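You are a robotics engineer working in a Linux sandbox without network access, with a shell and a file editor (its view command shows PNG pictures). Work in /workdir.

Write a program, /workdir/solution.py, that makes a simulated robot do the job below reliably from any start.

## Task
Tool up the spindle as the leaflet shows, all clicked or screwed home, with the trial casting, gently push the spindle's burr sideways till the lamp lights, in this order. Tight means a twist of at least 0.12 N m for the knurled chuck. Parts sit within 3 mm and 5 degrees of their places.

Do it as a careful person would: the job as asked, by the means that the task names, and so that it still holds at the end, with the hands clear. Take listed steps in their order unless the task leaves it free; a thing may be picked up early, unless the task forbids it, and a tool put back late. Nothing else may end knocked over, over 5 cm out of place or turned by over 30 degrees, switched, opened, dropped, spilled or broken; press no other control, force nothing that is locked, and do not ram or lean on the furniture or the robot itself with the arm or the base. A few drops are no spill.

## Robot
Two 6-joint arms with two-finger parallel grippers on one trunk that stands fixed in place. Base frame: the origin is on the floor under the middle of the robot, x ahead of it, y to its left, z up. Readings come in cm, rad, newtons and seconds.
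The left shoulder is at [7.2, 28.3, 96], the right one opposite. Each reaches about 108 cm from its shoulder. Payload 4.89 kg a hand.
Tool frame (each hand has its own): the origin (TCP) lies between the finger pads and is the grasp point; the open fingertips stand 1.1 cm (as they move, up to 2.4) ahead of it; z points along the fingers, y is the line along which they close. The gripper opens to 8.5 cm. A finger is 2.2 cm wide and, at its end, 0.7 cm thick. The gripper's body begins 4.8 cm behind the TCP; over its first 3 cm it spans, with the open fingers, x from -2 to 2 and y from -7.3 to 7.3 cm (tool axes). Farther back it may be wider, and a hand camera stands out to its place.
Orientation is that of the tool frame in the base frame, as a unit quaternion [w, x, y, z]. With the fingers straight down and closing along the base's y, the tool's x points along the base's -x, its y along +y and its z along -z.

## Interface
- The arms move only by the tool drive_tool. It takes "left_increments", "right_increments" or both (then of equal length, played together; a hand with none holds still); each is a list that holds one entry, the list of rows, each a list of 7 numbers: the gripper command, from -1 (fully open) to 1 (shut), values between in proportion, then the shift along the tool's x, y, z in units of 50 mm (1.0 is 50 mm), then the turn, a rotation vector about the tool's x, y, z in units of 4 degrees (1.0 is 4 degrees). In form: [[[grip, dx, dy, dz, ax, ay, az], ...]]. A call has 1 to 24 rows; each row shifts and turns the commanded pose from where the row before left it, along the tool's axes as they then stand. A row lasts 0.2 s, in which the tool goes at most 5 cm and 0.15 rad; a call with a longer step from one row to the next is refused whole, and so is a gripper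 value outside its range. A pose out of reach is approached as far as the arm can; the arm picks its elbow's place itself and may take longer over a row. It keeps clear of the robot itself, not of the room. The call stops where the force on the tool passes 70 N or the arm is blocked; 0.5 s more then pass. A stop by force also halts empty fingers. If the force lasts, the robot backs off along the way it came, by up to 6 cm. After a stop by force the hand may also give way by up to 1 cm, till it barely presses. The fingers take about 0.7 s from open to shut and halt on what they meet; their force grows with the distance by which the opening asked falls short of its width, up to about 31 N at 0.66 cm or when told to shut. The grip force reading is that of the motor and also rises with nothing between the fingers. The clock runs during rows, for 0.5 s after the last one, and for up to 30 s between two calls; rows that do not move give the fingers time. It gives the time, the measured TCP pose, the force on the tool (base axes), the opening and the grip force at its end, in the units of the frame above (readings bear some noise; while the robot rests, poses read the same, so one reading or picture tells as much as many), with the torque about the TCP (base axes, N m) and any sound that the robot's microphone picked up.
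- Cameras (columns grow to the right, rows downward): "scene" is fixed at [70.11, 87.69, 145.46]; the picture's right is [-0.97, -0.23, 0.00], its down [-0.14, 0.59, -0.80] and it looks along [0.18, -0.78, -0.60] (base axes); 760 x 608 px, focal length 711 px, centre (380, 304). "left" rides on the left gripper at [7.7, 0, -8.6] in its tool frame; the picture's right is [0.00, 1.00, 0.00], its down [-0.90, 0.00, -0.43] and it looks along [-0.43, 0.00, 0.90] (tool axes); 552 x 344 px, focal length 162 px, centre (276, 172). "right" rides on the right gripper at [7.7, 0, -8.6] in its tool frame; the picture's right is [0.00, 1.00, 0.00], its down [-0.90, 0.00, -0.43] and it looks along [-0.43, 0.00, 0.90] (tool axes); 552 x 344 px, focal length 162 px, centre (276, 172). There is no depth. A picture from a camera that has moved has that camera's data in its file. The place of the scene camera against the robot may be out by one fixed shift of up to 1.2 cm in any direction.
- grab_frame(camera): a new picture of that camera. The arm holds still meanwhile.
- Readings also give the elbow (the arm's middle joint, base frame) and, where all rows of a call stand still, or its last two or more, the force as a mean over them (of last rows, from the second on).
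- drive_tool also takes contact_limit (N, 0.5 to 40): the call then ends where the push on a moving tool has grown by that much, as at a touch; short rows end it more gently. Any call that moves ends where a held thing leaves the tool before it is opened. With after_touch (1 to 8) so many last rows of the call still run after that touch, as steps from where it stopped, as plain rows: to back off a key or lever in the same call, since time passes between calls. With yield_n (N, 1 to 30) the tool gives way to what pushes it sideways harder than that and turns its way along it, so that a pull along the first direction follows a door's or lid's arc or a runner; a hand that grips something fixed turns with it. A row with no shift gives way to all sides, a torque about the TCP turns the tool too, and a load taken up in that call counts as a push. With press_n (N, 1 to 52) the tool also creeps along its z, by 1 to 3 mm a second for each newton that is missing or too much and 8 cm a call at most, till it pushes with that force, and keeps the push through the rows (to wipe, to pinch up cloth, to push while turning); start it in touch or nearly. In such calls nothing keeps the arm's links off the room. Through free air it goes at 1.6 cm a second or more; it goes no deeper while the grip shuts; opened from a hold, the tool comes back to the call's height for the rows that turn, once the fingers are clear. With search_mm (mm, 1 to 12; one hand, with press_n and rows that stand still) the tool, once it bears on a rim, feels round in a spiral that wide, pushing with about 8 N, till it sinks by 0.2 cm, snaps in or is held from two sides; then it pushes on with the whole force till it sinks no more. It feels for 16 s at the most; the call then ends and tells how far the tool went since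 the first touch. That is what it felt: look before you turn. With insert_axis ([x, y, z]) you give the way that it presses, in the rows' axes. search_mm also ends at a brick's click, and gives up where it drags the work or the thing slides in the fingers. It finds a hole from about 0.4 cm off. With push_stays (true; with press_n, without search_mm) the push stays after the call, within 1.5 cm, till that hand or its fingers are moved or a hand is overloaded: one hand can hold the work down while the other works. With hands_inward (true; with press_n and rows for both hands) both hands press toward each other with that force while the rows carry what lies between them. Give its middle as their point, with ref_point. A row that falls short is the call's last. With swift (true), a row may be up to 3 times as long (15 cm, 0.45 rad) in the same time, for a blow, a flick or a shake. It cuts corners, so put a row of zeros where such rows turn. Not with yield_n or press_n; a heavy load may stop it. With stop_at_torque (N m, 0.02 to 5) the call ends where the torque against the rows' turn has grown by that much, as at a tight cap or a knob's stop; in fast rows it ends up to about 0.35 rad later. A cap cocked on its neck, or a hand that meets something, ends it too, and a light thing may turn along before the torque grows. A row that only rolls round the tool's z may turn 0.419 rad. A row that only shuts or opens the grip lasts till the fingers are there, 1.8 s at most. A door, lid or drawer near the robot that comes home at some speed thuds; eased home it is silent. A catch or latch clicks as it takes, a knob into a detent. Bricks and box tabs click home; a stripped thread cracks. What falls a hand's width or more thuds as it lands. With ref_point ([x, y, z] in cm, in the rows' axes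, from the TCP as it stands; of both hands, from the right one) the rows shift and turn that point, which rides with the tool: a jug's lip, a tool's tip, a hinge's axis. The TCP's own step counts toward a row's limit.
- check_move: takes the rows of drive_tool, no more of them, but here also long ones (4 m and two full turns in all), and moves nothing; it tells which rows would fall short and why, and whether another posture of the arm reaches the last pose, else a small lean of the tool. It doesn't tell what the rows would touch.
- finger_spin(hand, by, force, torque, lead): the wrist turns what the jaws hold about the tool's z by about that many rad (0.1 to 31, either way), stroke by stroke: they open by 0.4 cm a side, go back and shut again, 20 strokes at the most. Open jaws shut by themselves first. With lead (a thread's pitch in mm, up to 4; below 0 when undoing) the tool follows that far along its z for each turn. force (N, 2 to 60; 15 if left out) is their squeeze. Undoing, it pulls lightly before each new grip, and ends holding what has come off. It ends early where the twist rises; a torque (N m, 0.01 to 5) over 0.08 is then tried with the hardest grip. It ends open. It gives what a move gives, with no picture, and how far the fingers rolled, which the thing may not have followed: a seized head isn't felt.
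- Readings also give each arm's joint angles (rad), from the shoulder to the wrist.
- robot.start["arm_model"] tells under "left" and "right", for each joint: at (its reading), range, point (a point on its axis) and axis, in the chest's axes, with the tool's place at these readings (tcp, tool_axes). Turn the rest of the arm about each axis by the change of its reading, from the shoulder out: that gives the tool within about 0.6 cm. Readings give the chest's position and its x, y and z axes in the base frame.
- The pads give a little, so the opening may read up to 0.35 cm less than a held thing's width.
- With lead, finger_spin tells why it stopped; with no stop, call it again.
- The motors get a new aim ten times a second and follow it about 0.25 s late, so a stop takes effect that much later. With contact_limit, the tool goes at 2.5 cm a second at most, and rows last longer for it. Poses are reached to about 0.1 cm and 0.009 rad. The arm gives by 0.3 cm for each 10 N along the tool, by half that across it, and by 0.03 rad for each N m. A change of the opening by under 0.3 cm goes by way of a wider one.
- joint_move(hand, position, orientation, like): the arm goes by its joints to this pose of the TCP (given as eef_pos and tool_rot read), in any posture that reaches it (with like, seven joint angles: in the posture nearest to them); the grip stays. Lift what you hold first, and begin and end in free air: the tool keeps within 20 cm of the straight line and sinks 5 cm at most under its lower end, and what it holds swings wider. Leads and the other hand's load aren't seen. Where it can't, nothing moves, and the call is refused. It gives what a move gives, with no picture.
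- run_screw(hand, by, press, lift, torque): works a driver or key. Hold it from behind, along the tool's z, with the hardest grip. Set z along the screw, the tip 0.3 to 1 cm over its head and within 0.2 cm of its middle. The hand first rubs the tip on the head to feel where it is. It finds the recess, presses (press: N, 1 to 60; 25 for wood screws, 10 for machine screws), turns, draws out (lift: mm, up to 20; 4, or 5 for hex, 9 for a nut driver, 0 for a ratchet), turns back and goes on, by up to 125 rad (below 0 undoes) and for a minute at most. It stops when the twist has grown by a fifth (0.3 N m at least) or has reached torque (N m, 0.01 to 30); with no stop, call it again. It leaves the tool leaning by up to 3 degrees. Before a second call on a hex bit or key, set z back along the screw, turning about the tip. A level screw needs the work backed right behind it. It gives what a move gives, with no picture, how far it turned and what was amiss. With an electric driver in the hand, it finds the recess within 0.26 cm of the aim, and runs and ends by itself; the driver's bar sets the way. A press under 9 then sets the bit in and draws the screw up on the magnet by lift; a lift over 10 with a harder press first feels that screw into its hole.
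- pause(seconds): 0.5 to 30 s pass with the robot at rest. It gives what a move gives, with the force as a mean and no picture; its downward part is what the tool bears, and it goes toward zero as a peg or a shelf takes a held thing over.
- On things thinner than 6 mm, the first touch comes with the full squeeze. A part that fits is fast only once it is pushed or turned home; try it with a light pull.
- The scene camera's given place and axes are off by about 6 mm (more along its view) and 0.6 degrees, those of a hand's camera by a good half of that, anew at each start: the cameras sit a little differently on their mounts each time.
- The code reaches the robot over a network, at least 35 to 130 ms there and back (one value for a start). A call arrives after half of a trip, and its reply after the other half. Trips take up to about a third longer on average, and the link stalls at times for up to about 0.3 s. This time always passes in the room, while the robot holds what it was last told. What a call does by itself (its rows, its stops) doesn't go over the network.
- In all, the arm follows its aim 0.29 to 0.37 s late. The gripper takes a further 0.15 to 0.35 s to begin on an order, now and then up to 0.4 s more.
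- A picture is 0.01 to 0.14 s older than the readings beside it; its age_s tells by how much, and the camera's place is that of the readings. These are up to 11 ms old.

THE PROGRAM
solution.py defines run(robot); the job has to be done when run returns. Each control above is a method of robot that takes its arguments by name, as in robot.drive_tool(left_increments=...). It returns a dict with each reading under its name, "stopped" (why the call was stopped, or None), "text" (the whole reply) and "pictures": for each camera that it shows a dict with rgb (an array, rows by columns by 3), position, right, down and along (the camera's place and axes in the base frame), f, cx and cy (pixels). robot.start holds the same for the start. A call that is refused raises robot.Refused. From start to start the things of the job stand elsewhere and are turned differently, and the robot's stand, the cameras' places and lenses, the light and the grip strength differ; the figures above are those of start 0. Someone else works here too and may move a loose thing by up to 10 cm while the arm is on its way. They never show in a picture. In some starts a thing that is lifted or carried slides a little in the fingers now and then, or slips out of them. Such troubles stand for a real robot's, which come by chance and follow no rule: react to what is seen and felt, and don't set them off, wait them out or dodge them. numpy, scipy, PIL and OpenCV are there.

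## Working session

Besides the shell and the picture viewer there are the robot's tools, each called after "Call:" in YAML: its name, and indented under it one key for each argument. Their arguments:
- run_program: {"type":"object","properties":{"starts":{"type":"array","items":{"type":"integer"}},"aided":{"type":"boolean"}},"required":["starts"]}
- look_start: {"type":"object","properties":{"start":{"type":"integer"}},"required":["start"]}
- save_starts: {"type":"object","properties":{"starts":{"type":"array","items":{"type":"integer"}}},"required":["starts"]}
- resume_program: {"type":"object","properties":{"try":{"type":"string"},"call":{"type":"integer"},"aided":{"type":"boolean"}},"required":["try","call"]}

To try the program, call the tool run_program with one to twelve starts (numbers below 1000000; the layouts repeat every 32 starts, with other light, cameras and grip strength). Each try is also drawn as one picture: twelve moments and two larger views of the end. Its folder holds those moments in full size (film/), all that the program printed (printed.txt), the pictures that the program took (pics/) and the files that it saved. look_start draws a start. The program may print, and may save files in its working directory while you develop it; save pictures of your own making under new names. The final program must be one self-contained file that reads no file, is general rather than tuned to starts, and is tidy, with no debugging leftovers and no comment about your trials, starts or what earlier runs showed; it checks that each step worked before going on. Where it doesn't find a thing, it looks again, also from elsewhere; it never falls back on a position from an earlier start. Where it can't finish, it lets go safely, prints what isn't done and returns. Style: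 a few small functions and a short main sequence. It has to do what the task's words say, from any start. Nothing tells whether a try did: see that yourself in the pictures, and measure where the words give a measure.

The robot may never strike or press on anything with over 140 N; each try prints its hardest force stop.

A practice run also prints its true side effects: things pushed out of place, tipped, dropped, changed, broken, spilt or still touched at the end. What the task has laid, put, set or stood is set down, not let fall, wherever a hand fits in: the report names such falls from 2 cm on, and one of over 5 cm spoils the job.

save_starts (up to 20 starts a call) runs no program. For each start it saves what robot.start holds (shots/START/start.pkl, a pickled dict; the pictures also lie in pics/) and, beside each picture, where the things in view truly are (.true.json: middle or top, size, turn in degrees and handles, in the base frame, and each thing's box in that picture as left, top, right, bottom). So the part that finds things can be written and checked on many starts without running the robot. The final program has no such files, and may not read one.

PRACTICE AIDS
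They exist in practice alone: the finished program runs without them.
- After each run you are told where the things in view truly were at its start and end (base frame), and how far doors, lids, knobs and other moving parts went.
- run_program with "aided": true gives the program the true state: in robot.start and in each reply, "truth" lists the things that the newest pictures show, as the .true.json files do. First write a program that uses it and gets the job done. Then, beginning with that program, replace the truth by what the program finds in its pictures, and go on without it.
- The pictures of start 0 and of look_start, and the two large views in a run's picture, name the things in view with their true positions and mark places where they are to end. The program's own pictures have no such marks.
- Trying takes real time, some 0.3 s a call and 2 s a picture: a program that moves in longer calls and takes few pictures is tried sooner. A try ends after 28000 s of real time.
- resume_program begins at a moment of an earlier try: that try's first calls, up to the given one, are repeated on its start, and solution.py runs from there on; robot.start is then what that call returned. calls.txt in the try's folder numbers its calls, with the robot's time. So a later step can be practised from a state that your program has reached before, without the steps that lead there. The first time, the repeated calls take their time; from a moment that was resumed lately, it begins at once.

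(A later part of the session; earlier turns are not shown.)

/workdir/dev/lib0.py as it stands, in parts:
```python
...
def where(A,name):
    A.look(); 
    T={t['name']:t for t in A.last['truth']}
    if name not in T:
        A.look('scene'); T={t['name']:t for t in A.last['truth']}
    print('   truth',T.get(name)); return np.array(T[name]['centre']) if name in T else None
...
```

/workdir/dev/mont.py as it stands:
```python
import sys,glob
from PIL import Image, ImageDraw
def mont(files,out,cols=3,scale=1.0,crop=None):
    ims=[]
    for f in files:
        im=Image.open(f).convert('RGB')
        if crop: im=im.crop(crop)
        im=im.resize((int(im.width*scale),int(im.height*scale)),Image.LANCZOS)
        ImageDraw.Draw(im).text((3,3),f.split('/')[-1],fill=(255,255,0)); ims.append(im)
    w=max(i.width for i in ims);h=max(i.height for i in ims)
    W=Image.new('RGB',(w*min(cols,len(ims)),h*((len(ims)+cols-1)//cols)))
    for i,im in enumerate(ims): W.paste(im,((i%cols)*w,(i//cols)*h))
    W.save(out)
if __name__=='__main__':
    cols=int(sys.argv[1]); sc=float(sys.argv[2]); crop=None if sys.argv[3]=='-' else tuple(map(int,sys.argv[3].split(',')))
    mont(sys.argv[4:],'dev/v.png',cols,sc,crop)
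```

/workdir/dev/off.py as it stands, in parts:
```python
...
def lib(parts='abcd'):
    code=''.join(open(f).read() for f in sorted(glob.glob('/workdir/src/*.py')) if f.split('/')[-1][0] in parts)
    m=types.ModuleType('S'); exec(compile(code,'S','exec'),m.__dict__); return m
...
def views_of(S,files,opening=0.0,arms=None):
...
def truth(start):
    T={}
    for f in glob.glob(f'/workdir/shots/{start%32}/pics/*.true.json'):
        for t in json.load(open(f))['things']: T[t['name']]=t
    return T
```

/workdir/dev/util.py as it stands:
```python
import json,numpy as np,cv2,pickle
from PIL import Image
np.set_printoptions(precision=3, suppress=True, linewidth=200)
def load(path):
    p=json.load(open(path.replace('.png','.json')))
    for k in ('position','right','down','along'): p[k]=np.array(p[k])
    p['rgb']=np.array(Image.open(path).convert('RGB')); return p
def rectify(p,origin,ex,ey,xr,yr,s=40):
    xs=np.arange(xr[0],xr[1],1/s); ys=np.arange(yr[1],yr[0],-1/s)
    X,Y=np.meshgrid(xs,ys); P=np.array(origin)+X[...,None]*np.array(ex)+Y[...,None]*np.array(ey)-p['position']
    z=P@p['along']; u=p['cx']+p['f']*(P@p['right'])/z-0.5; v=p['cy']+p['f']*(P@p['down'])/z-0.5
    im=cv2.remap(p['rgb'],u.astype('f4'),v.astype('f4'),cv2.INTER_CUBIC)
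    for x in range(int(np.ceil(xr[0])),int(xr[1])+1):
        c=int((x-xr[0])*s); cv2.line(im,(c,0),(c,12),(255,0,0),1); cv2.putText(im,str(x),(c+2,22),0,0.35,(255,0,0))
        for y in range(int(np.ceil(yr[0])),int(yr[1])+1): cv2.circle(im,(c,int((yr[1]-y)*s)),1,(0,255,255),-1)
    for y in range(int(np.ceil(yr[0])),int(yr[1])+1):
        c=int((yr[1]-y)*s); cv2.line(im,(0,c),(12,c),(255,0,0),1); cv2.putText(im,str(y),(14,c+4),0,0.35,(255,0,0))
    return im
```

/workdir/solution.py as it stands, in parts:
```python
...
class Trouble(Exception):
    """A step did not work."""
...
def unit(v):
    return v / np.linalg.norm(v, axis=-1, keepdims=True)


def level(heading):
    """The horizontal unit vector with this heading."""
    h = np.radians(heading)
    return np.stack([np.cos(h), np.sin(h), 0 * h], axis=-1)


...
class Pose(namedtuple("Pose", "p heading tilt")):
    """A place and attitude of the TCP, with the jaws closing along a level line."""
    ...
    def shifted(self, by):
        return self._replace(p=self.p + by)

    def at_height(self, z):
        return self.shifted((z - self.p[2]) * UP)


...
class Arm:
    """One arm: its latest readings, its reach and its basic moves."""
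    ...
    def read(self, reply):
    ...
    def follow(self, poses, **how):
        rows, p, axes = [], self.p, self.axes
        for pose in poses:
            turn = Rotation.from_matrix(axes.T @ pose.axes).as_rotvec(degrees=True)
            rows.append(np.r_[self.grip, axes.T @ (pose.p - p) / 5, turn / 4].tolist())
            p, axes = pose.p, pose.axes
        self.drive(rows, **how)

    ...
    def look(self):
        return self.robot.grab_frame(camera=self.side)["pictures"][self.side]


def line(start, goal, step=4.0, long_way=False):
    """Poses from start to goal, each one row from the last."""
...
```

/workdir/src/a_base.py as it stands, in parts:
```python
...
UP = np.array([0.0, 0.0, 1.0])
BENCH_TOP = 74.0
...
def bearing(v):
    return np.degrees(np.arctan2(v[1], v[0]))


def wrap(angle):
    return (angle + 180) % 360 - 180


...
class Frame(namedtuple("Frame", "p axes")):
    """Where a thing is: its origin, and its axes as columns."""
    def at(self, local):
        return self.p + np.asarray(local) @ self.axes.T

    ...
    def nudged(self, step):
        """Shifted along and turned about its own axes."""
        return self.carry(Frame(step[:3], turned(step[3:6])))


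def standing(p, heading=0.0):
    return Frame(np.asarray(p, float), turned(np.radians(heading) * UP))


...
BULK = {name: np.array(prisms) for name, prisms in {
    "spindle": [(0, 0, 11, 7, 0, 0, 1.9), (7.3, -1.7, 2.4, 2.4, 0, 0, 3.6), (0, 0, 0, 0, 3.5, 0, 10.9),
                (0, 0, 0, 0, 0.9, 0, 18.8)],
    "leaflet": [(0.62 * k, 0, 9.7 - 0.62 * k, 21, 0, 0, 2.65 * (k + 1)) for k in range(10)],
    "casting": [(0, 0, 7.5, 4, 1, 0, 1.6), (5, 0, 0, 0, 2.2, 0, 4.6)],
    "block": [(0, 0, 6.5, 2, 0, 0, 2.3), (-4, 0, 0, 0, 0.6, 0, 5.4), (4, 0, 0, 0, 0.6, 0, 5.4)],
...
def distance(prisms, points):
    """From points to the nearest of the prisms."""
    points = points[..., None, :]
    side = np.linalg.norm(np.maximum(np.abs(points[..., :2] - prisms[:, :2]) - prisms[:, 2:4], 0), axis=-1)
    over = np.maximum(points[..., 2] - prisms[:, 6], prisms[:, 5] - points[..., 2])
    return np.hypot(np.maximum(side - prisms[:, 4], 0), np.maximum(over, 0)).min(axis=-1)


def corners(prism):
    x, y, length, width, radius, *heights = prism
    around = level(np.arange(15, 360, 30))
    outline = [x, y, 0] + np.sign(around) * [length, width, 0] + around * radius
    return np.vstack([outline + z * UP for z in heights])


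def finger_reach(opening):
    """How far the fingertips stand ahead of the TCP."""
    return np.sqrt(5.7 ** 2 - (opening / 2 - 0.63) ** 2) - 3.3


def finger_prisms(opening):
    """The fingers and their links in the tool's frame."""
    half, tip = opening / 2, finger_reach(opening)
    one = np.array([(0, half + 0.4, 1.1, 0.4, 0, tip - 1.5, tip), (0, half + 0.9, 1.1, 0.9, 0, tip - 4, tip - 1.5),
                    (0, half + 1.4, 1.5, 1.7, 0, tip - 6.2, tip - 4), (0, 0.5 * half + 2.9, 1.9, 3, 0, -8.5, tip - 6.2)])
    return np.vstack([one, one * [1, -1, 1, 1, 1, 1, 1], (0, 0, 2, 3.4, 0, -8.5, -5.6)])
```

View /workdir/dev/v.png

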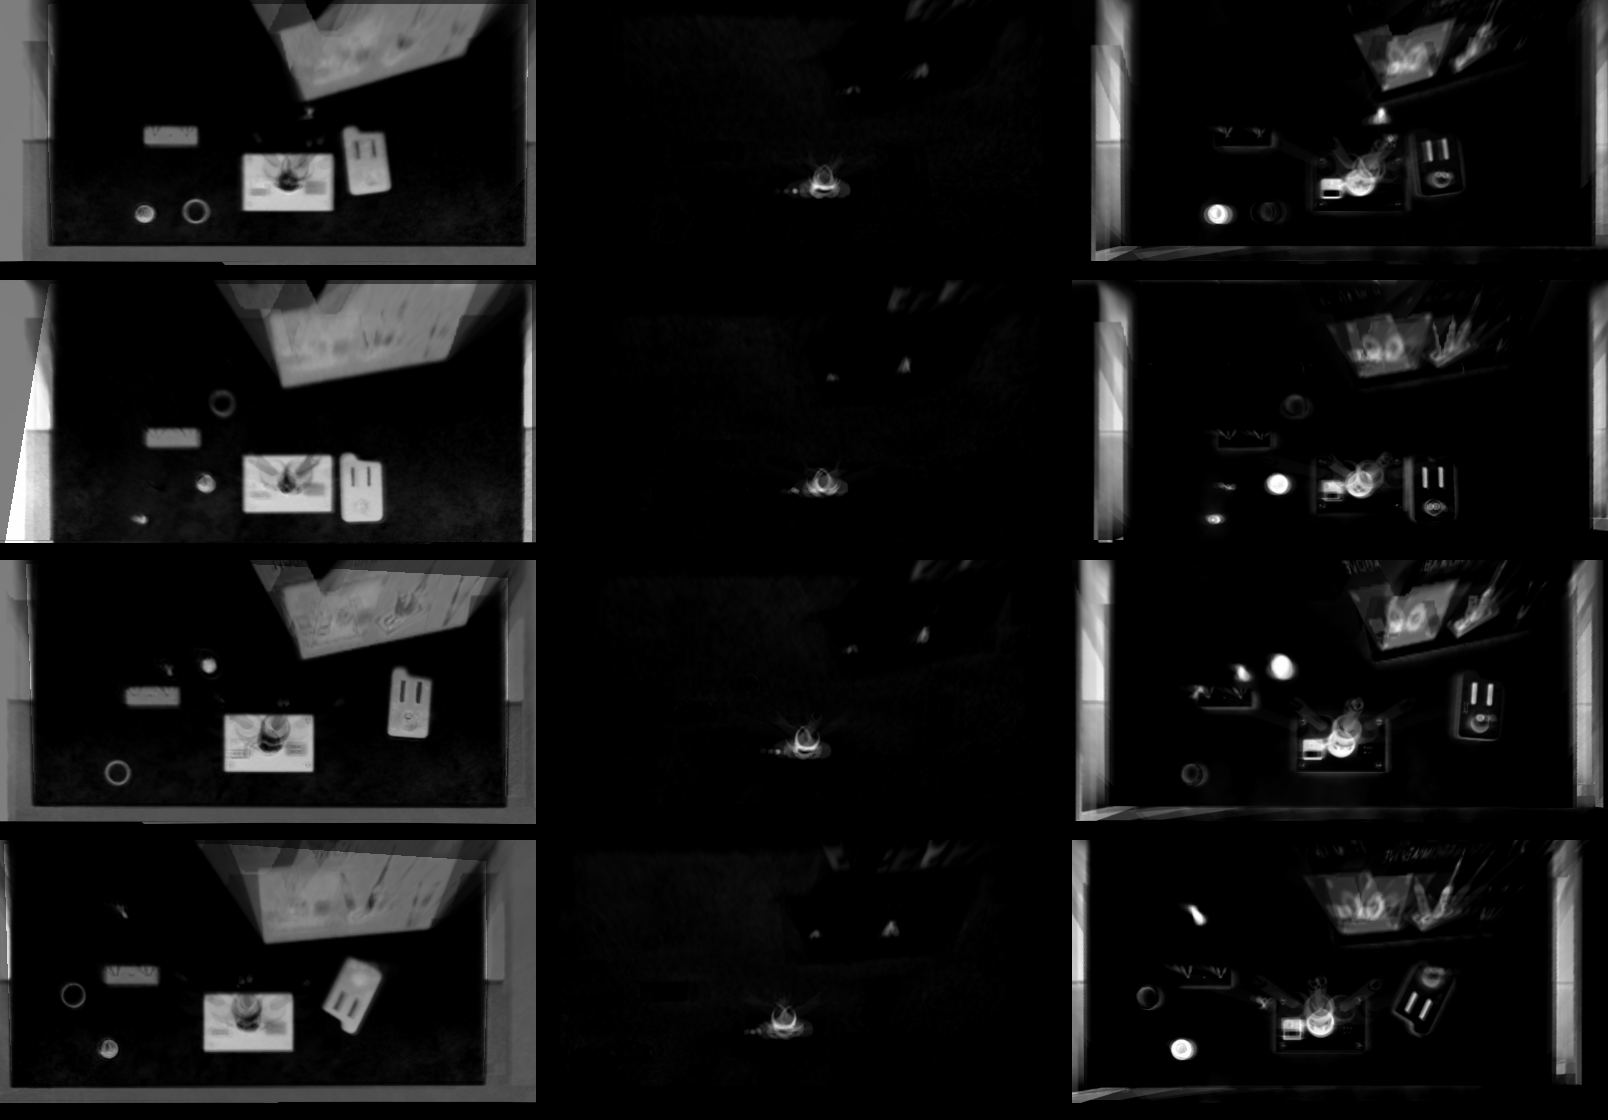

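```bash
cd /workdir; cat >> src/a_base.py <<'E'


def hand_spheres(opening):
    """The hand and its camera in the tool's frame, as x, y, z, radius; the fingertips come first."""
    half, tip = opening / 2, finger_reach(opening)
    one = [(x, half + 0.45, tip - back, 0.55) for back in (0.5, 1.4) for x in (-0.6, 0.6)]
    one += [(0, half + 0.9, tip - 2.8, 1.2), (0, half + 1.4, tip - 5, 1.7), (0, half / 2 + 3, -7.3, 2.3), (0, 1.2, -7.1, 2.3)]
    return np.array([(x, side * y, z, r) for x, y, z, r in one for side in (-1, 1)]
                    + [(0, 0, -11.5, 4.2), (0, 0, -16, 4.4), (0, 0, -20, 4.8), (8, 0, -9.8, 2.8), (5, 0, -12, 2)])
E
cat > src/c_view.py <<'E'


# ---------------------------------------------------------------- pictures

def sample(image, pixels):
    flat = pixels.reshape(-1, pixels.shape[-2], 2).astype(np.float32)
    return cv2.remap(image, flat, None, cv2.INTER_LINEAR).reshape(pixels.shape[:-1] + image.shape[2:])


def grid(low, high, cell):
    x, y = np.meshgrid(*(np.arange(a, b, cell) for a, b in zip(low, high)), indexing="ij")
    return np.dstack([x, y, np.full_like(x, BENCH_TOP)])


class View:
    """A picture from a hand's camera, with its colours taken relative to the bench top's."""

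    def __init__(self, arm, picture):
        axes = np.column_stack([picture[key] for key in ("right", "down", "along")])
        self.arm, self.tool, self.given = arm, arm.frame, Frame(np.array(picture["position"]), axes)
        self.f, self.centre = picture["f"], np.array([picture["cx"], picture["cy"]]) - 0.5
        rgb = picture["rgb"].astype(np.float32) + 4
        self.free = self.without(np.ones(rgb.shape[:2], np.float32), finger_prisms(arm.opening), arm.frame, 3)
        if arm.bench_colour is None:
            pixels = self.project(grid([70, -40], [110, 45], 1.0))
            arm.bench_colour = np.median(sample(rgb, pixels)[sample(self.free, pixels) > 0.9], axis=0)
        red, green, blue = cv2.GaussianBlur(rgb / arm.bench_colour, (0, 0), 0.6).transpose(2, 0, 1)
        self.dark = np.maximum(1 - (red + green + blue) / 3, 0)
        self.cool = np.clip((blue - red) / (blue + red) / 0.15, -0.3, 1.3)
        self.pale = np.clip(self.cool, 0, 0.6) * np.clip(2.4 - 4 * self.dark, 0, 1) / 0.6
        self.green = green - (red + blue) / 2

    def project(self, points, mount=None):
        local = self.given.nudged(self.arm.mount if mount is None else mount).local(points)
        return self.centre + self.f * local[..., :2] / np.maximum(local[..., 2:], 0.5)

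    def without(self, mask, prisms, frame, margin):
        """The mask less the pixels that these prisms cover."""
        mask = mask.copy()
        for prism in prisms:
            hull = cv2.convexHull(self.project(frame.at(corners(prism))).round().astype(np.int32))
            cv2.fillConvexPoly(mask, hull, 0)
            cv2.polylines(mask, [hull], True, 0, 2 * margin)
        return mask
E
cat > src/d_find.py <<'E'


# ---------------------------------------------------------------- finding things on the bench

CELL = 0.25
MAP = grid([56, -64], [126, 70], CELL)

# How each thing looks from above: a colour feature, the heights and headings to try, the least score, and
# patches (weight, x, y, half length, half width, radius) painted over one another.
Pattern = namedtuple("Pattern", "feature heights headings least patches")
PATTERNS = {
    "spindle": Pattern("pale", [1.2], range(0, 360, 4), 0.4,
                       [(-1, 0, 0, 11, 7, 2), (1, 0, 0, 11, 7, 0), (-2, 0, 0, 0, 0, 3), (-3, 7.3, -1, 2, 1.2, 0)]),
    "casting": Pattern("pale", [1.5], range(0, 360, 4), 0.4,
                       [(-1, 0, 0, 7.5, 4, 2.5), (1, 1.1, 0, 6.4, 4, 1), (1, -6, 3.1, 1.5, 0.9, 1),
                        (-3, -2.55, 2, 2, 0, 0.7), (-3, -2.55, -2, 2, 0, 0.7)]),
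    "leaflet": Pattern("cool", [0.2], range(-60, 61, 3), 0.2, [(-1, -10, 0, 3, 24, 0), (1, -4.7, 0, 5, 21, 0)]),
    "boot": Pattern("dark", [1.5], [0], 0.35, [(-1, 0, 0, 0, 0, 4), (0, 0, 0, 0, 0, 2.8), (1, 0, 0, 0, 0, 2.3)]),
    "block": Pattern("pale", [2.2], range(0, 180, 4), 0.3, [(-1, 0, 0, 6.5, 2, 1.5), (1, 0, 0, 6.5, 2, 0)]),
    "ring": Pattern("cool", [0.7], [0], 0.12, [(-1, 0, 0, 0, 0, 4), (1, 0, 0, 0, 0, 3.05), (-1, 0, 0, 0, 0, 2.5)]),
    "chuck": Pattern("dark", [1.4], [0], 0.3, [(-1, 0, 0, 0, 0, 2.8), (0, 0, 0, 0, 0, 1.7), (1, 0, 0, 0, 0, 1.2)]),
    "burr": Pattern("dark", [0.8, 1.8, 2.9, 3.95], [0], 0.2,
                    [(-1, 0, 0, 0, 0, 1.6), (0, 0, 0, 0, 0, 1.0), (1, 0, 0, 0, 0, 0.75)]),
}


def blend(views, masks, feature, points):
    """A colour feature at these points, over all views that show them; near and steep views count most."""
    total, weight = 0, 0.05
    for view, mask in zip(views, masks):
        pixels, way = view.project(points), view.given.p - points
        share = sample(mask, pixels) * (25 * way[..., 2] / (way ** 2).sum(axis=-1)) ** 2
        total, weight = total + share * sample(getattr(view, feature), pixels), weight + share
    return total / weight


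def bench_area(views):
    """The cells of the map that lie on the bench top."""
    cool = blend(views, [view.free for view in views], "cool", MAP)
    labels, _ = ndimage.label(ndimage.binary_erosion((cool < 0.15) & (cool != 0), iterations=4))
    cells = np.argwhere(labels == np.bincount(labels[labels > 0]).argmax())[:, ::-1].astype(np.int32)
    return cv2.fillConvexPoly(np.zeros(MAP.shape[:2], np.uint8), cv2.convexHull(cells), 1) > 0


def kernel(patches, heading):
    half = np.ceil(max(np.hypot(abs(x) + a, abs(y) + b) + r for _, x, y, a, b, r in patches))
    cells = standing([0, 0, BENCH_TOP], heading).local(grid([-half] * 2, [half + CELL / 2] * 2, CELL))
    weights = np.zeros(cells.shape[:2])
    for weight, *shape in patches:
        weights[distance(np.array([shape + [0, 0]]), cells) == 0] = weight
    return weights / np.where(weights > 0, weights[weights > 0].sum(), -weights[weights < 0].sum())


def spot(name, views, area, known):
    """Where the thing's pattern fits best among the pixels that no known thing explains; None if it fits nowhere."""
    pattern, masks = PATTERNS[name], [view.free for view in views]
    for other, frame in known.items():
        pale_base = pattern.feature == "dark" and other in ("spindle", "block")
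        masks = [view.without(mask, BULK[other][int(pale_base):], frame, 1) for view, mask in zip(views, masks)]
    least, found = pattern.least, None
    for height in pattern.heights:
        layer = blend(views, masks, pattern.feature, MAP + height * UP) * area
        for heading in pattern.headings:
            score = cv2.filter2D(layer, -1, kernel(pattern.patches, heading)) * area
            cell = np.unravel_index(score.argmax(), score.shape)
            if score[cell] > least:
                least, found = score[cell], standing(MAP[cell], heading)
    DEBUG[name] = least
    return found


DEBUG = {}
E
cat > dev/t1.py <<'E'
from off import *
S=lib()
NAMES=dict(spindle='test spindle',casting='trial casting',boot='rubber boot',ring='clamp ring',chuck='knurled chuck',burr='round burr',leaflet='leaflet',block='')
for st in range(4):
    V,_=views_of(S,sorted(glob.glob(f'runs/018_start{st}/pics/0*[1-9]_*.png'))); T=truth(st)
    t=time.time()
    area=S.bench_area(V); known={}
    for n in S.PATTERNS:
        f=S.spot(n,V,area,known)
        if f is None: print(st,n,'none'); continue
        known[n]=f; tr=T.get(NAMES[n])
        print(st,n,round(S.DEBUG[n],2),f.p[:2],round(S.bearing(f.axes[:,0])),(f.p[:2]-tr['centre'][:2],tr['yaw']) if tr else '',round(time.time()-t,1))
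E
python3 dev/t1.py
```

```text
0 spindle 0.65 [80.25  8.  ] -88 (array([0.25, 0.  ]), -90.0) 2.2
0 casting 0.61 [86.  27.5] 172 (array([0.2, 0. ]), 173.0) 4.1
0 leaflet 0.39 [116.   29.5] -15  5.3
0 boot 0.55 [ 72.5  -27.75] 0 (array([ 0.3 , -0.25]), -175.0) 5.5
0 block 0.5 [ 91.25 -21.25] 92  6.2
0 ring 0.28 [ 73.   -15.25] 0 (array([ 0.2 , -0.35]), 118.0) 6.4
0 chuck 0.4 [97.25 13.25] 0 (array([0.25, 0.05]), -36.0) 6.5
0 burr 0.31 [90.75 15.5 ] 0 (array([0.75, 0.1 ]), 91.0) 7.2
1 spindle 0.63 [75.  8.] -88 (array([0., 0.]), -90.0) 2.7
1 casting 0.65 [74.   26.25] 180 (array([ 0.  , -0.35]), 179.0) 4.9
1 leaflet 0.43 [112.5  26. ] -9  6.0
1 boot 0.59 [ 75.  -12.5] 0 (array([-0.3,  0.2]), 40.0) 6.2
1 block 0.56 [ 85.75 -20.75] 88  6.8
1 ring none
1 chuck 0.44 [ 66.   -28.25] 0 (array([-0.3 ,  0.45]), -77.0) 7.1
1 burr 0.34 [ 73.75 -24.75] 0 (array([-0.45,  0.35]), -161.0) 7.7
2 spindle 0.66 [80.    3.25] -88 (array([0.  , 0.25]), -90.0) 2.3
2 casting 0.6 [90.   38.25] -176 (array([0.  , 0.15]), -176.0) 4.0
2 leaflet 0.4 [115.25  30.25] -12  5.1
2 boot 0.5 [ 99.5  -11.75] 0 (array([-0.4 ,  0.25]), 36.0) 5.2
2 block 0.51 [ 91.   -25.75] 88  5.8
2 ring 0.21 [ 72.75 -34.75] 0 (array([0.25, 0.15]), -151.0) 6.0
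2 chuck 0.41 [ 97.75 -21.5 ] 0 (array([-0.25,  0.4 ]), 8.0) 6.1
2 burr 0.32 [78.75 -1.  ] 0 (array([-14.15,  32.2 ]), -81.0) 6.7
3 spindle 0.63 [80.25 -2.  ] -88 (array([0.25, 0.  ]), -90.0) 2.4
3 casting 0.57 [86.75 23.75] 28 (array([0.25, 0.05]), 26.0) 4.7
3 leaflet 0.42 [112.   22.5] -6  6.2
3 boot 0.58 [ 73.75 -36.75] 0 (array([0.05, 0.05]), 129.0) 6.4
3 block 0.46 [ 91.25 -31.  ] 92  7.1
3 ring 0.15 [ 87.25 -46.  ] 0 (array([ 0.25, -0.4 ]), -104.0) 7.2
3 chuck 0.45 [106.75 -32.75] 0 (array([-0.25,  0.15]), 116.0) 7.3
3 burr 0.35 [ 84.75 -16.25] 0 (array([0.15, 0.05]), -100.0) 7.9
```

```bash
cd /workdir; cat > src/e_fit.py <<'E'


# ---------------------------------------------------------------- fitting outlines to edges

def circles(*profile):
    """Points on circles (radius, height) about the z axis."""
    return np.vstack([radius * level(np.arange(0, 360, 10)) + height * UP for radius, height in profile])


# A convex solid whose outline shows as a step in a colour feature; sign -1 for a hole.
Solid = namedtuple("Solid", "points feature sign", defaults=[1])
PLATE = [Solid(np.array(list(product((-11, 11), (-7, 7), (0, 1.2)))), "cool")]


def outline(view, solid, frame):
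    """Evenly spaced points of a solid's outline, in the solid's frame, with their outward normals in the picture."""
    pixels = view.project(frame.at(solid.points)).astype(np.float32)
    ring = cv2.convexHull(pixels, returnPoints=False).ravel()
    ring = np.r_[ring, ring[0]]
    sides = np.diff(pixels[ring], axis=0)
    way = np.r_[0, np.linalg.norm(sides, axis=1).cumsum()]
    marks = np.linspace(0, way[-1], int(np.clip(way[-1] / 1.5, 12, 160)) + 1)[:-1] + 1e-3
    points = np.column_stack([np.interp(marks, way, column) for column in solid.points[ring].T])
    return points, unit(sides[np.searchsorted(way, marks) - 1])[:, ::-1] * [1, -1]


def edges(view, solids, frame, reach):
    """For each visible outline point: the point, its normal, the nearest fitting edge's pixel and that edge's strength."""
    steps, found = np.arange(-reach - 1.5, reach + 1.6, 0.5), []
    for solid in solids:
        points, normals = outline(view, solid, frame)
        pixels = view.project(frame.at(points))
        across = pixels[:, None] + steps[:, None] * normals[:, None]
        fall = -2 * solid.sign * np.gradient(sample(getattr(view, solid.feature), across), axis=1)
        peak = np.argmax((fall * (1 - 0.4 * (steps / steps[-1]) ** 2))[:, 3:-3], axis=1) + 3
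        near = np.maximum(fall - 0.5 * fall[np.arange(len(peak)), peak, None], 0) * (np.abs(steps - steps[peak, None]) < 1.6)
        offset = (near * steps).sum(axis=1) / (near.sum(axis=1) + 1e-9)
        strength = np.maximum(fall[np.arange(len(peak)), peak], 0)
        shown = sample(view.free, across[:, 3:-3]).min(axis=1) > 0.9
        found.append(np.column_stack([points, normals, pixels + offset[:, None] * normals, strength])[shown])
    return np.split(np.vstack(found), [3, 5, 7], axis=1)


def fit(views, solids, place, leeway, reaches=(6, 3, 2, 2)):
    """The steps, within about their leeway, for which place(steps, view) -> (frame, mount) puts the outlines on edges."""
    steps, leeway = np.zeros(len(leeway)), np.array(leeway)

    def misfit(scaled):
        errors = [3 * scaled * 0.2]
        for view, (points, normals, targets, strength) in zip(views, seen):
            frame, mount = place(scaled * leeway, view)
            miss = ((view.project(frame.at(points), mount) - targets) * normals).sum(axis=1)
            errors.append(np.clip(strength[:, 0] / 0.1, 0, 1) * np.arcsinh(miss / 0.3) * 0.3)
        return np.concatenate(errors)

    for reach in reaches:
        seen = [edges(view, solids, place(steps * leeway, view)[0], reach) for view in views]
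        result = least_squares(misfit, steps, loss="cauchy", f_scale=0.1 * reach, max_nfev=12)
        steps = result.x
    return steps * leeway, result.fun[len(steps):]
E
cat > src/f_bench.py <<'E'


# ---------------------------------------------------------------- moving about the bench

LENS = np.array([7.7, 0, -8.6])
HEADINGS = range(-180, 180, 10)


class Bench:
    """The two arms, and what is known of the things within their reach."""

    def __init__(self, robot):
        self.arms = [Arm(robot, "right"), Arm(robot, "left")]
        self.things, self.views, self.area = {}, [], None

    def clearance(self, arm, pose, opening, ignore=()):
        """The least gap between the arm and the room; below zero if the pose is out of reach."""
        tool = pose.frame
        links = arm.links(tool)
        if links is None:
            return -1.0
        elbow, end, inner, outer = links
        hand = hand_spheres(opening)
        centres = np.vstack([tool.at(hand[:, :3]), outer, inner, (inner + end) / 2, np.linspace(end, elbow, 5)])
        radii = np.r_[hand[:, 3], 6.5, 6.5, 6, 7.5, [5.5] * 4]
        gaps = [(centres[:, 2] - radii)[10:] - BENCH_TOP + 0.5]
        gaps += [distance(BULK[name], frame.local(centres)) - radii for name, frame in self.things.items() if name not in ignore]
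        return np.concatenate(gaps).min()

    def route(self, arm, start, goal):
        """Poses that lead up, across and to above the goal, as low and as straight as is free; None if there are none."""
        heights = np.arange(max(start.p[2], goal.p[2]), 117, 3)
        for pull, height, long_way in product((0, 12, 24), heights, (False, True)):
            first, last = start.at_height(height), goal.at_height(height)
            near = [pose.shifted(pull * unit((arm.base - pose.p) * [1, 1, 0])) for pose in (first, last)]
            across = line(*near, long_way)
            if pull:
                across = line(first, near[0]) + across + line(near[1], last)
            if all(self.clearance(arm, pose, arm.opening) > 2 for pose in across[::-1] + [first]):
                return line(start, first) + across
        return None

    def travel(self, arm, goal):
        """Take the arm to this pose, with the other arm out of the way."""
        for other in self.arms:
            if other is not arm and np.linalg.norm(other.frame.p - other.rest.p) > 3:
                self.move(other, other.rest)
        self.move(arm, goal)

    def move(self, arm, goal):
        poses = self.route(arm, arm.pose, goal)
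        if poses is None:
            raise Trouble(f"the {arm.side} arm has no free way")
        arm.follow(poses)
        if not arm.stopped and poses[-1].p[2] > goal.p[2] + 0.5:
            arm.follow(line(arm.pose, poses[-1]) + line(poses[-1], goal))
        if arm.stopped or np.linalg.norm(arm.frame.p - goal.p) > 2:
            raise Trouble(f"the {arm.side} arm did not arrive ({arm.stopped})")

    def viewpoints(self, arm, point, ahead, heights):
        """Free poses, the lowest for each heading, whose camera has the point a little ahead of it."""
        for heading in HEADINGS:
            for height, tilt in product(heights, (20, 35, 50)):
                pose = Pose(np.zeros(3), heading, tilt)
                pose = pose.shifted(point - ahead * level(heading) + height * UP - pose.frame.at(LENS))
                if self.clearance(arm, pose, 0) > 3:
                    yield pose
                    break

    def view_from(self, arm, pose):
        self.travel(arm, pose)
        self.views.append(arm.look())


def effort(arm, pose):
    now = arm.pose
    return np.linalg.norm(pose.p - now.p) / 50 + abs(wrap(pose.heading - now.heading)) / 90


def first_look(bench):
    """Find the big things from high above."""
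    for arm in bench.arms[::-1]:
        arm.follow(line(arm.pose, arm.rest))
    for arm in bench.arms:
        for y in (-28, -2):
            arm.follow(line(arm.pose, Pose(np.array([76, y * arm.inward + 5, 107]), 180, -12)))
            bench.views.append(arm.look())
        arm.follow(line(arm.pose, arm.rest))
    bench.area = bench_area(bench.views)
    for name in ("spindle", "casting", "leaflet"):
        bench.things[name] = spot(name, bench.views, bench.area, bench.things)
        print(name, bench.things[name].p, bearing(bench.things[name].axes[:, 0]), DEBUG[name])


def circle_spindle(bench, arm):
    """Look at the spindle from sides as far apart as the arm's reach allows."""
    foot = bench.things["spindle"].p
    poses = list(bench.viewpoints(arm, foot, 11, (25, 30, 35)))
    outward = bearing(foot - arm.base)
    poses.sort(key=lambda pose: (pose.heading - outward) % 360)
    print(arm.side, [(p.heading, p.tilt, round(p.p[2])) for p in poses])
    for index in np.linspace(0, len(poses) - 1, 4).round().astype(int):
        bench.view_from(arm, poses[index])


def scan(bench, arm):
    spots = [(73, -15), (73, -38), (96, -38), (96, -15)] if arm.side == "right" else [(96, 10), (96, 32), (73, 32)]
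    for x, y in spots:
        poses = list(bench.viewpoints(arm, np.array([x, y, BENCH_TOP]), 4, (25, 30, 35, 40)))
        if poses:
            bench.view_from(arm, min(poses, key=lambda pose: effort(arm, pose) + pose.p[2] / 5 + pose.tilt / 30))
E
cat > dev/s2.py <<'E'

def run(robot):
    bench = Bench(robot)
    first_look(bench)
    for arm in bench.arms:
        circle_spindle(bench, arm)
        scan(bench, arm)
E
cat src/*.py dev/s2.py > solution.py
cat > dev/fake.py <<'E'
"kinematic stand-in for checking the planner without the simulator"
from off import *
from scipy.spatial.transform import Rotation
S=lib('abcdef')
st=pickle.load(open('/workdir/shots/0/start.pkl','rb'))
b=S.Bench(types.SimpleNamespace(start=st))
b.things={'spindle':S.standing([85,18,74],-90),'leaflet':S.standing([110,30,74],-10)}
for arm in b.arms:
    t=time.time(); P=list(b.viewpoints(arm,b.things['spindle'].p,11,(25,30,35))); print(time.time()-t,[(p.heading,p.tilt,round(p.p[2])) for p in P])
    for p in P[::3]:
        t=time.time(); r=b.route(arm,arm.rest,p); r2=b.route(arm,P[0],p); print(p.heading,r and len(r),r2 and len(r2),round(time.time()-t,2))
E
cd dev; python3 fake.py
```

```text
0.09239602088928223 [(-20, 20, 88), (-10, 20, 88), (0, 20, 88), (10, 20, 88), (40, 20, 88), (50, 20, 88), (60, 20, 88), (70, 20, 88), (80, 20, 88), (90, 20, 88), (100, 35, 88)]
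-20 None 2 0.01
10 27 6 0.03
60 18 46 0.18
90 None 41 0.11
0.07386136054992676 [(-110, 20, 88), (-100, 20, 88), (-90, 20, 88), (-80, 20, 88), (-70, 20, 88), (-60, 20, 88), (-50, 20, 88), (-40, 20, 88), (-30, 20, 88), (-20, 20, 88), (10, 20, 88), (20, 20, 88), (30, 20, 88), (40, 20, 88), (50, 20, 88), (60, 20, 88), (70, 20, 88), (80, 20, 88)]
-110 None 2 0.01
-80 15 6 0.02
-50 19 10 0.03
-20 23 14 0.03
30 22 37 0.22
60 18 34 0.18
```

```bash
cd /workdir; python3 - <<'E'
s=open('src/f_bench.py').read()
s=s.replace('''        heights = np.arange(max(start.p[2], goal.p[2]), 117, 3)
''','''        heights = np.arange(min(start.p[2], goal.p[2]), 117, 3)
''').replace('''            first, last = start.at_height(height), goal.at_height(height)
''','''            first, last = (pose.at_height(max(height, pose.p[2])) for pose in (start, goal))
''')
open('src/f_bench.py','w').write(s)
E
cat src/*.py dev/s2.py > solution.py; cd dev; python3 fake.py
```

```text
0.09237384796142578 [(-20, 20, 88), (-10, 20, 88), (0, 20, 88), (10, 20, 88), (40, 20, 88), (50, 20, 88), (60, 20, 88), (70, 20, 88), (80, 20, 88), (90, 20, 88), (100, 35, 88)]
-20 23 2 0.02
10 27 6 0.03
60 18 46 0.19
90 19 41 0.12
0.07510757446289062 [(-110, 20, 88), (-100, 20, 88), (-90, 20, 88), (-80, 20, 88), (-70, 20, 88), (-60, 20, 88), (-50, 20, 88), (-40, 20, 88), (-30, 20, 88), (-20, 20, 88), (10, 20, 88), (20, 20, 88), (30, 20, 88), (40, 20, 88), (50, 20, 88), (60, 20, 88), (70, 20, 88), (80, 20, 88)]
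-110 14 2 0.02
-80 15 6 0.02
-50 19 10 0.03
-20 23 14 0.03
30 22 37 0.18
60 18 34 0.11
```

Call:
run_program:
  starts: [0,2,4,6]
  aided: true

```text
start 0: the program ran to its end; ended at 102 s after 48 calls; force stops 0; side effects: none; picture: runs/019_start0/film.png
truly, at the start (base frame, cm): rubber boot middle [72.2, -27.5, 75.6], turned -175.0 degrees; clamp ring middle [72.8, -14.9, 74.5], turned 118.0 degrees; knurled chuck middle [97.0, 13.2, 75.6], turned -36.0 degrees; round burr middle [90.0, 15.4, 76.4], turned 91.0 degrees; trial casting middle [85.8, 27.5, 76.3], turned 173.0 degrees; test spindle middle [80.0, 8.0, 79.4], turned -90.0 degrees; test spindle nose middle [80.0, 8.0, 88.5], turned to 0.0 degrees (shut -4.0, open 4.0); test spindle gimbal middle [80.0, 8.0, 84.6], turned to 0.0 degrees (shut -4.0, open 4.0)
truly, at the end (base frame, cm): rubber boot middle [72.2, -27.5, 75.6], turned -175.0 degrees; clamp ring middle [72.8, -14.9, 74.5], turned 118.0 degrees; knurled chuck middle [97.0, 13.2, 75.6], turned -36.0 degrees; round burr middle [90.0, 15.4, 76.4], turned 91.0 degrees; trial casting middle [85.8, 27.5, 76.3], turned 173.0 degrees; test spindle middle [80.0, 8.0, 79.4], turned -90.0 degrees; test spindle nose middle [80.0, 8.0, 88.5], turned to 0.0 degrees (shut -4.0, open 4.0); test spindle gimbal middle [80.0, 8.0, 84.6], turned to 0.0 degrees (shut -4.0, open 4.0)
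truly, parts that move: test spindle nose turns from -4 (shut) to 4 (open) degrees: 0 at the start, 0 to 0 on the way, 0 at the end; test spindle gimbal turns from -4 (shut) to 4 (open) degrees: 0 at the start, 0 to 0 on the way, 0 at the end
spindle [80.25  7.75 74.  ] -87.99999999999999 0.64000639406001
casting [86.  27.5 74. ] 172.0 0.5823222887212137
leaflet [116.    29.25  74.  ] -15.000000000000002 0.36649902401061896
right [(40, 20, 88), (50, 20, 88), (60, 20, 88), (70, 20, 88), (80, 20, 88), (90, 20, 88), (100, 20, 88), (110, 20, 88), (-50, 20, 88), (-40, 20, 88), (-30, 20, 88), (-20, 20, 88), (-10, 20, 88), (0, 20, 88), (10, 20, 88)]
left [(0, 20, 88), (10, 20, 88), (20, 20, 88), (30, 20, 88), (40, 20, 88), (50, 20, 88), (60, 20, 88), (70, 20, 88), (-120, 20, 88), (-110, 20, 88), (-100, 20, 88), (-90, 20, 88), (-80, 20, 88), (-70, 20, 88), (-60, 20, 88), (-50, 20, 88), (-40, 20, 88), (-30, 20, 88)]

start 2: the program ran to its end; ended at 101 s after 47 calls; force stops 0; side effects: none; picture: runs/019_start2/film.png
truly, at the start (base frame, cm): rubber boot middle [99.9, -12.0, 75.6], turned 36.0 degrees; clamp ring middle [72.5, -34.9, 74.5], turned -151.0 degrees; knurled chuck middle [98.0, -21.9, 75.6], turned 8.0 degrees; round burr middle [92.9, -33.2, 75.6], turned -81.0 degrees; trial casting middle [90.0, 38.1, 76.3], turned -176.0 degrees; test spindle middle [80.0, 3.0, 79.4], turned -90.0 degrees; test spindle nose middle [80.0, 3.0, 88.5], turned to 0.0 degrees (shut -4.0, open 4.0)
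truly, at the end (base frame, cm): rubber boot middle [99.9, -12.0, 75.6], turned 36.0 degrees; clamp ring middle [72.5, -34.9, 74.5], turned -151.0 degrees; knurled chuck middle [98.0, -21.9, 75.6], turned 8.0 degrees; round burr middle [92.9, -33.2, 75.6], turned -81.0 degrees; trial casting middle [90.0, 38.1, 76.3], turned -176.0 degrees; test spindle middle [80.0, 3.0, 79.4], turned -90.0 degrees; test spindle nose middle [80.0, 3.0, 88.5], turned to 0.0 degrees (shut -4.0, open 4.0)
truly, parts that move: test spindle nose turns from -4 (shut) to 4 (open) degrees: 0 at the start, 0 to 0 on the way, 0 at the end; test spindle gimbal turns from -4 (shut) to 4 (open) degrees: 0 at the start, 0 to 0 on the way, 0 at the end
spindle [80.    3.25 74.  ] -87.99999999999999 0.644387743607623
casting [90.   38.25 74.  ] -176.00000000000003 0.5682495108442364
leaflet [115.25  30.5   74.  ] -12.0 0.3762275794726402
right [(40, 20, 88), (50, 20, 88), (60, 20, 88), (70, 20, 88), (80, 20, 88), (90, 20, 88), (100, 20, 88), (110, 20, 88), (120, 20, 88), (-50, 20, 88), (-40, 20, 88), (-30, 20, 88), (-20, 20, 88), (-10, 20, 88), (0, 20, 88), (10, 20, 88)]
left [(0, 20, 88), (10, 20, 88), (20, 20, 88), (30, 20, 88), (40, 20, 88), (50, 20, 88), (60, 20, 88), (70, 20, 88), (-120, 20, 88), (-110, 20, 88), (-100, 20, 88), (-90, 20, 88), (-80, 20, 88), (-70, 20, 88), (-60, 20, 88), (-50, 20, 88), (-40, 20, 88), (-30, 20, 88)]

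start 4: the program ran to its end; ended at 94 s after 49 calls; force stops 0; side effects: none; picture: runs/019_start4/film.png
truly, at the start (base frame, cm): rubber boot middle [72.0, -26.1, 75.6], turned -24.0 degrees; clamp ring middle [90.1, -3.7, 74.5], turned -95.0 degrees; knurled chuck middle [79.1, -32.5, 75.6], turned 74.0 degrees; round burr middle [85.1, -24.0, 76.4], turned 161.0 degrees; trial casting middle [86.1, 22.9, 76.3], turned -116.0 degrees; test spindle middle [75.0, -2.0, 79.4], turned -90.0 degrees; test spindle nose middle [75.0, -2.0, 88.5], turned to 0.0 degrees (shut -4.0, open 4.0); test spindle gimbal middle [75.0, -2.0, 84.6], turned to 0.0 degrees (shut -4.0, open 4.0); barrel burr middle [86.5, -35.0, 76.8], turned -90.0 degrees; tapered burr middle [86.5, -27.0, 76.9], turned -90.0 degrees
truly, at the end (base frame, cm): rubber boot middle [72.0, -26.1, 75.6], turned -24.0 degrees; clamp ring middle [90.1, -3.7, 74.5], turned -95.0 degrees; knurled chuck middle [79.1, -32.5, 75.6], turned 74.0 degrees; round burr middle [85.1, -24.0, 76.4], turned 161.0 degrees; trial casting middle [86.1, 22.9, 76.3], turned -116.0 degrees; test spindle middle [75.0, -2.0, 79.4], turned -90.0 degrees; test spindle nose middle [75.0, -2.0, 88.5], turned to 0.0 degrees (shut -4.0, open 4.0); test spindle gimbal middle [75.0, -2.0, 84.6], turned to 0.0 degrees (shut -4.0, open 4.0)
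truly, parts that move: test spindle nose turns from -4 (shut) to 4 (open) degrees: 0 at the start, 0 to 0 on the way, 0 at the end; test spindle gimbal turns from -4 (shut) to 4 (open) degrees: 0 at the start, 0 to 0 on the way, 0 at the end
spindle [75.   -1.75 74.  ] -87.99999999999999 0.6129528413667286
casting [85.75 23.   74.  ] -116.00000000000001 0.6456240534595838
leaflet [114.25  24.5   74.  ] 6.000000000000001 0.3838098628802951
right [(40, 20, 88), (50, 20, 88), (60, 20, 88), (70, 20, 88), (80, 20, 88), (90, 20, 88), (100, 20, 88), (110, 20, 88), (120, 20, 88), (130, 20, 88), (-70, 20, 88), (-60, 20, 88), (-50, 20, 88), (-40, 20, 88), (-30, 20, 88), (-20, 20, 88), (-10, 20, 88), (0, 20, 88), (10, 20, 88), (30, 20, 88)]
left [(-10, 20, 88), (0, 20, 88), (10, 20, 88), (20, 20, 88), (30, 20, 88), (40, 20, 88), (50, 20, 88), (60, 20, 88), (70, 20, 88), (-130, 20, 88), (-120, 20, 88), (-110, 20, 88), (-100, 20, 88), (-90, 20, 88), (-80, 20, 88), (-70, 20, 88), (-60, 20, 88), (-50, 20, 88), (-40, 20, 88)]

start 6: the program ran to its end; ended at 101 s after 49 calls; force stops 0; side effects: none; picture: runs/019_start6/film.png
truly, at the start (base frame, cm): rubber boot middle [71.7, -35.3, 75.6], turned -40.0 degrees; clamp ring middle [93.5, 2.3, 74.5], turned -124.0 degrees; knurled chuck middle [93.7, -15.1, 75.6], turned -132.0 degrees; round burr middle [63.9, -5.7, 76.4], turned 78.0 degrees; trial casting middle [81.9, 30.2, 76.3], turned 27.0 degrees; test spindle middle [75.0, 8.0, 79.4], turned -90.0 degrees; test spindle nose middle [75.0, 8.0, 88.5], turned to 0.0 degrees (shut -4.0, open 4.0); test spindle gimbal middle [75.0, 8.0, 84.6], turned to 0.0 degrees (shut -4.0, open 4.0); leaflet middle [103.4, 36.1, 87.3], turned -91.0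 degrees; barrel burr middle [86.5, -25.0, 76.8], turned -90.0 degrees; tapered burr middle [86.5, -17.0, 76.9], turned -90.0 degrees
truly, at the end (base frame, cm): rubber boot middle [71.7, -35.3, 75.6], turned -40.0 degrees; clamp ring middle [93.5, 2.3, 74.5], turned -124.0 degrees; knurled chuck middle [93.7, -15.1, 75.6], turned -132.0 degrees; round burr middle [63.9, -5.7, 76.4], turned 78.0 degrees; trial casting middle [81.9, 30.2, 76.3], turned 27.0 degrees; test spindle middle [75.0, 8.0, 79.4], turned -90.0 degrees; test spindle nose middle [75.0, 8.0, 88.5], turned to 0.0 degrees (shut -4.0, open 4.0); test spindle gimbal middle [75.0, 8.0, 84.6], turned to 0.0 degrees (shut -4.0, open 4.0); leaflet middle [103.4, 36.1, 87.3], turned -91.0 degrees
truly, parts that move: test spindle nose turns from -4 (shut) to 4 (open) degrees: 0 at the start, 0 to 0 on the way, 0 at the end; test spindle gimbal turns from -4 (shut) to 4 (open) degrees: 0 at the start, 0 to 0 on the way, 0 at the end
spindle [75.  8. 74.] -87.99999999999999 0.6643788992670806
casting [81.75 30.   74.  ] 28.0 0.6592094476657164
leaflet [103.25  36.25  74.  ] 0.0 0.4299080132336835
right [(40, 20, 88), (50, 20, 88), (60, 20, 88), (70, 20, 88), (80, 20, 88), (90, 20, 88), (100, 20, 88), (110, 20, 88), (120, 20, 88), (130, 20, 88), (-50, 20, 88), (-40, 20, 88), (-30, 20, 88), (-20, 20, 88), (-10, 20, 88), (0, 20, 88), (10, 20, 88)]
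left [(0, 20, 88), (10, 20, 88), (20, 20, 88), (30, 20, 88), (40, 20, 88), (50, 20, 88), (60, 20, 88), (70, 20, 88), (80, 20, 88), (90, 20, 88), (-140, 20, 88), (-130, 20, 88), (-120, 20, 88), (-110, 20, 88), (-100, 20, 88), (-90, 20, 88), (-80, 20, 88), (-70, 20, 88), (-60, 20, 88), (-50, 20, 88), (-40, 20, 88), (-30, 20, 88)]
```

```bash
cd /workdir; python3 dev/mont.py 4 0.8 - $(ls runs/019_start6/pics/*.png | grep -v 000_)
```

```text
(no output)
```

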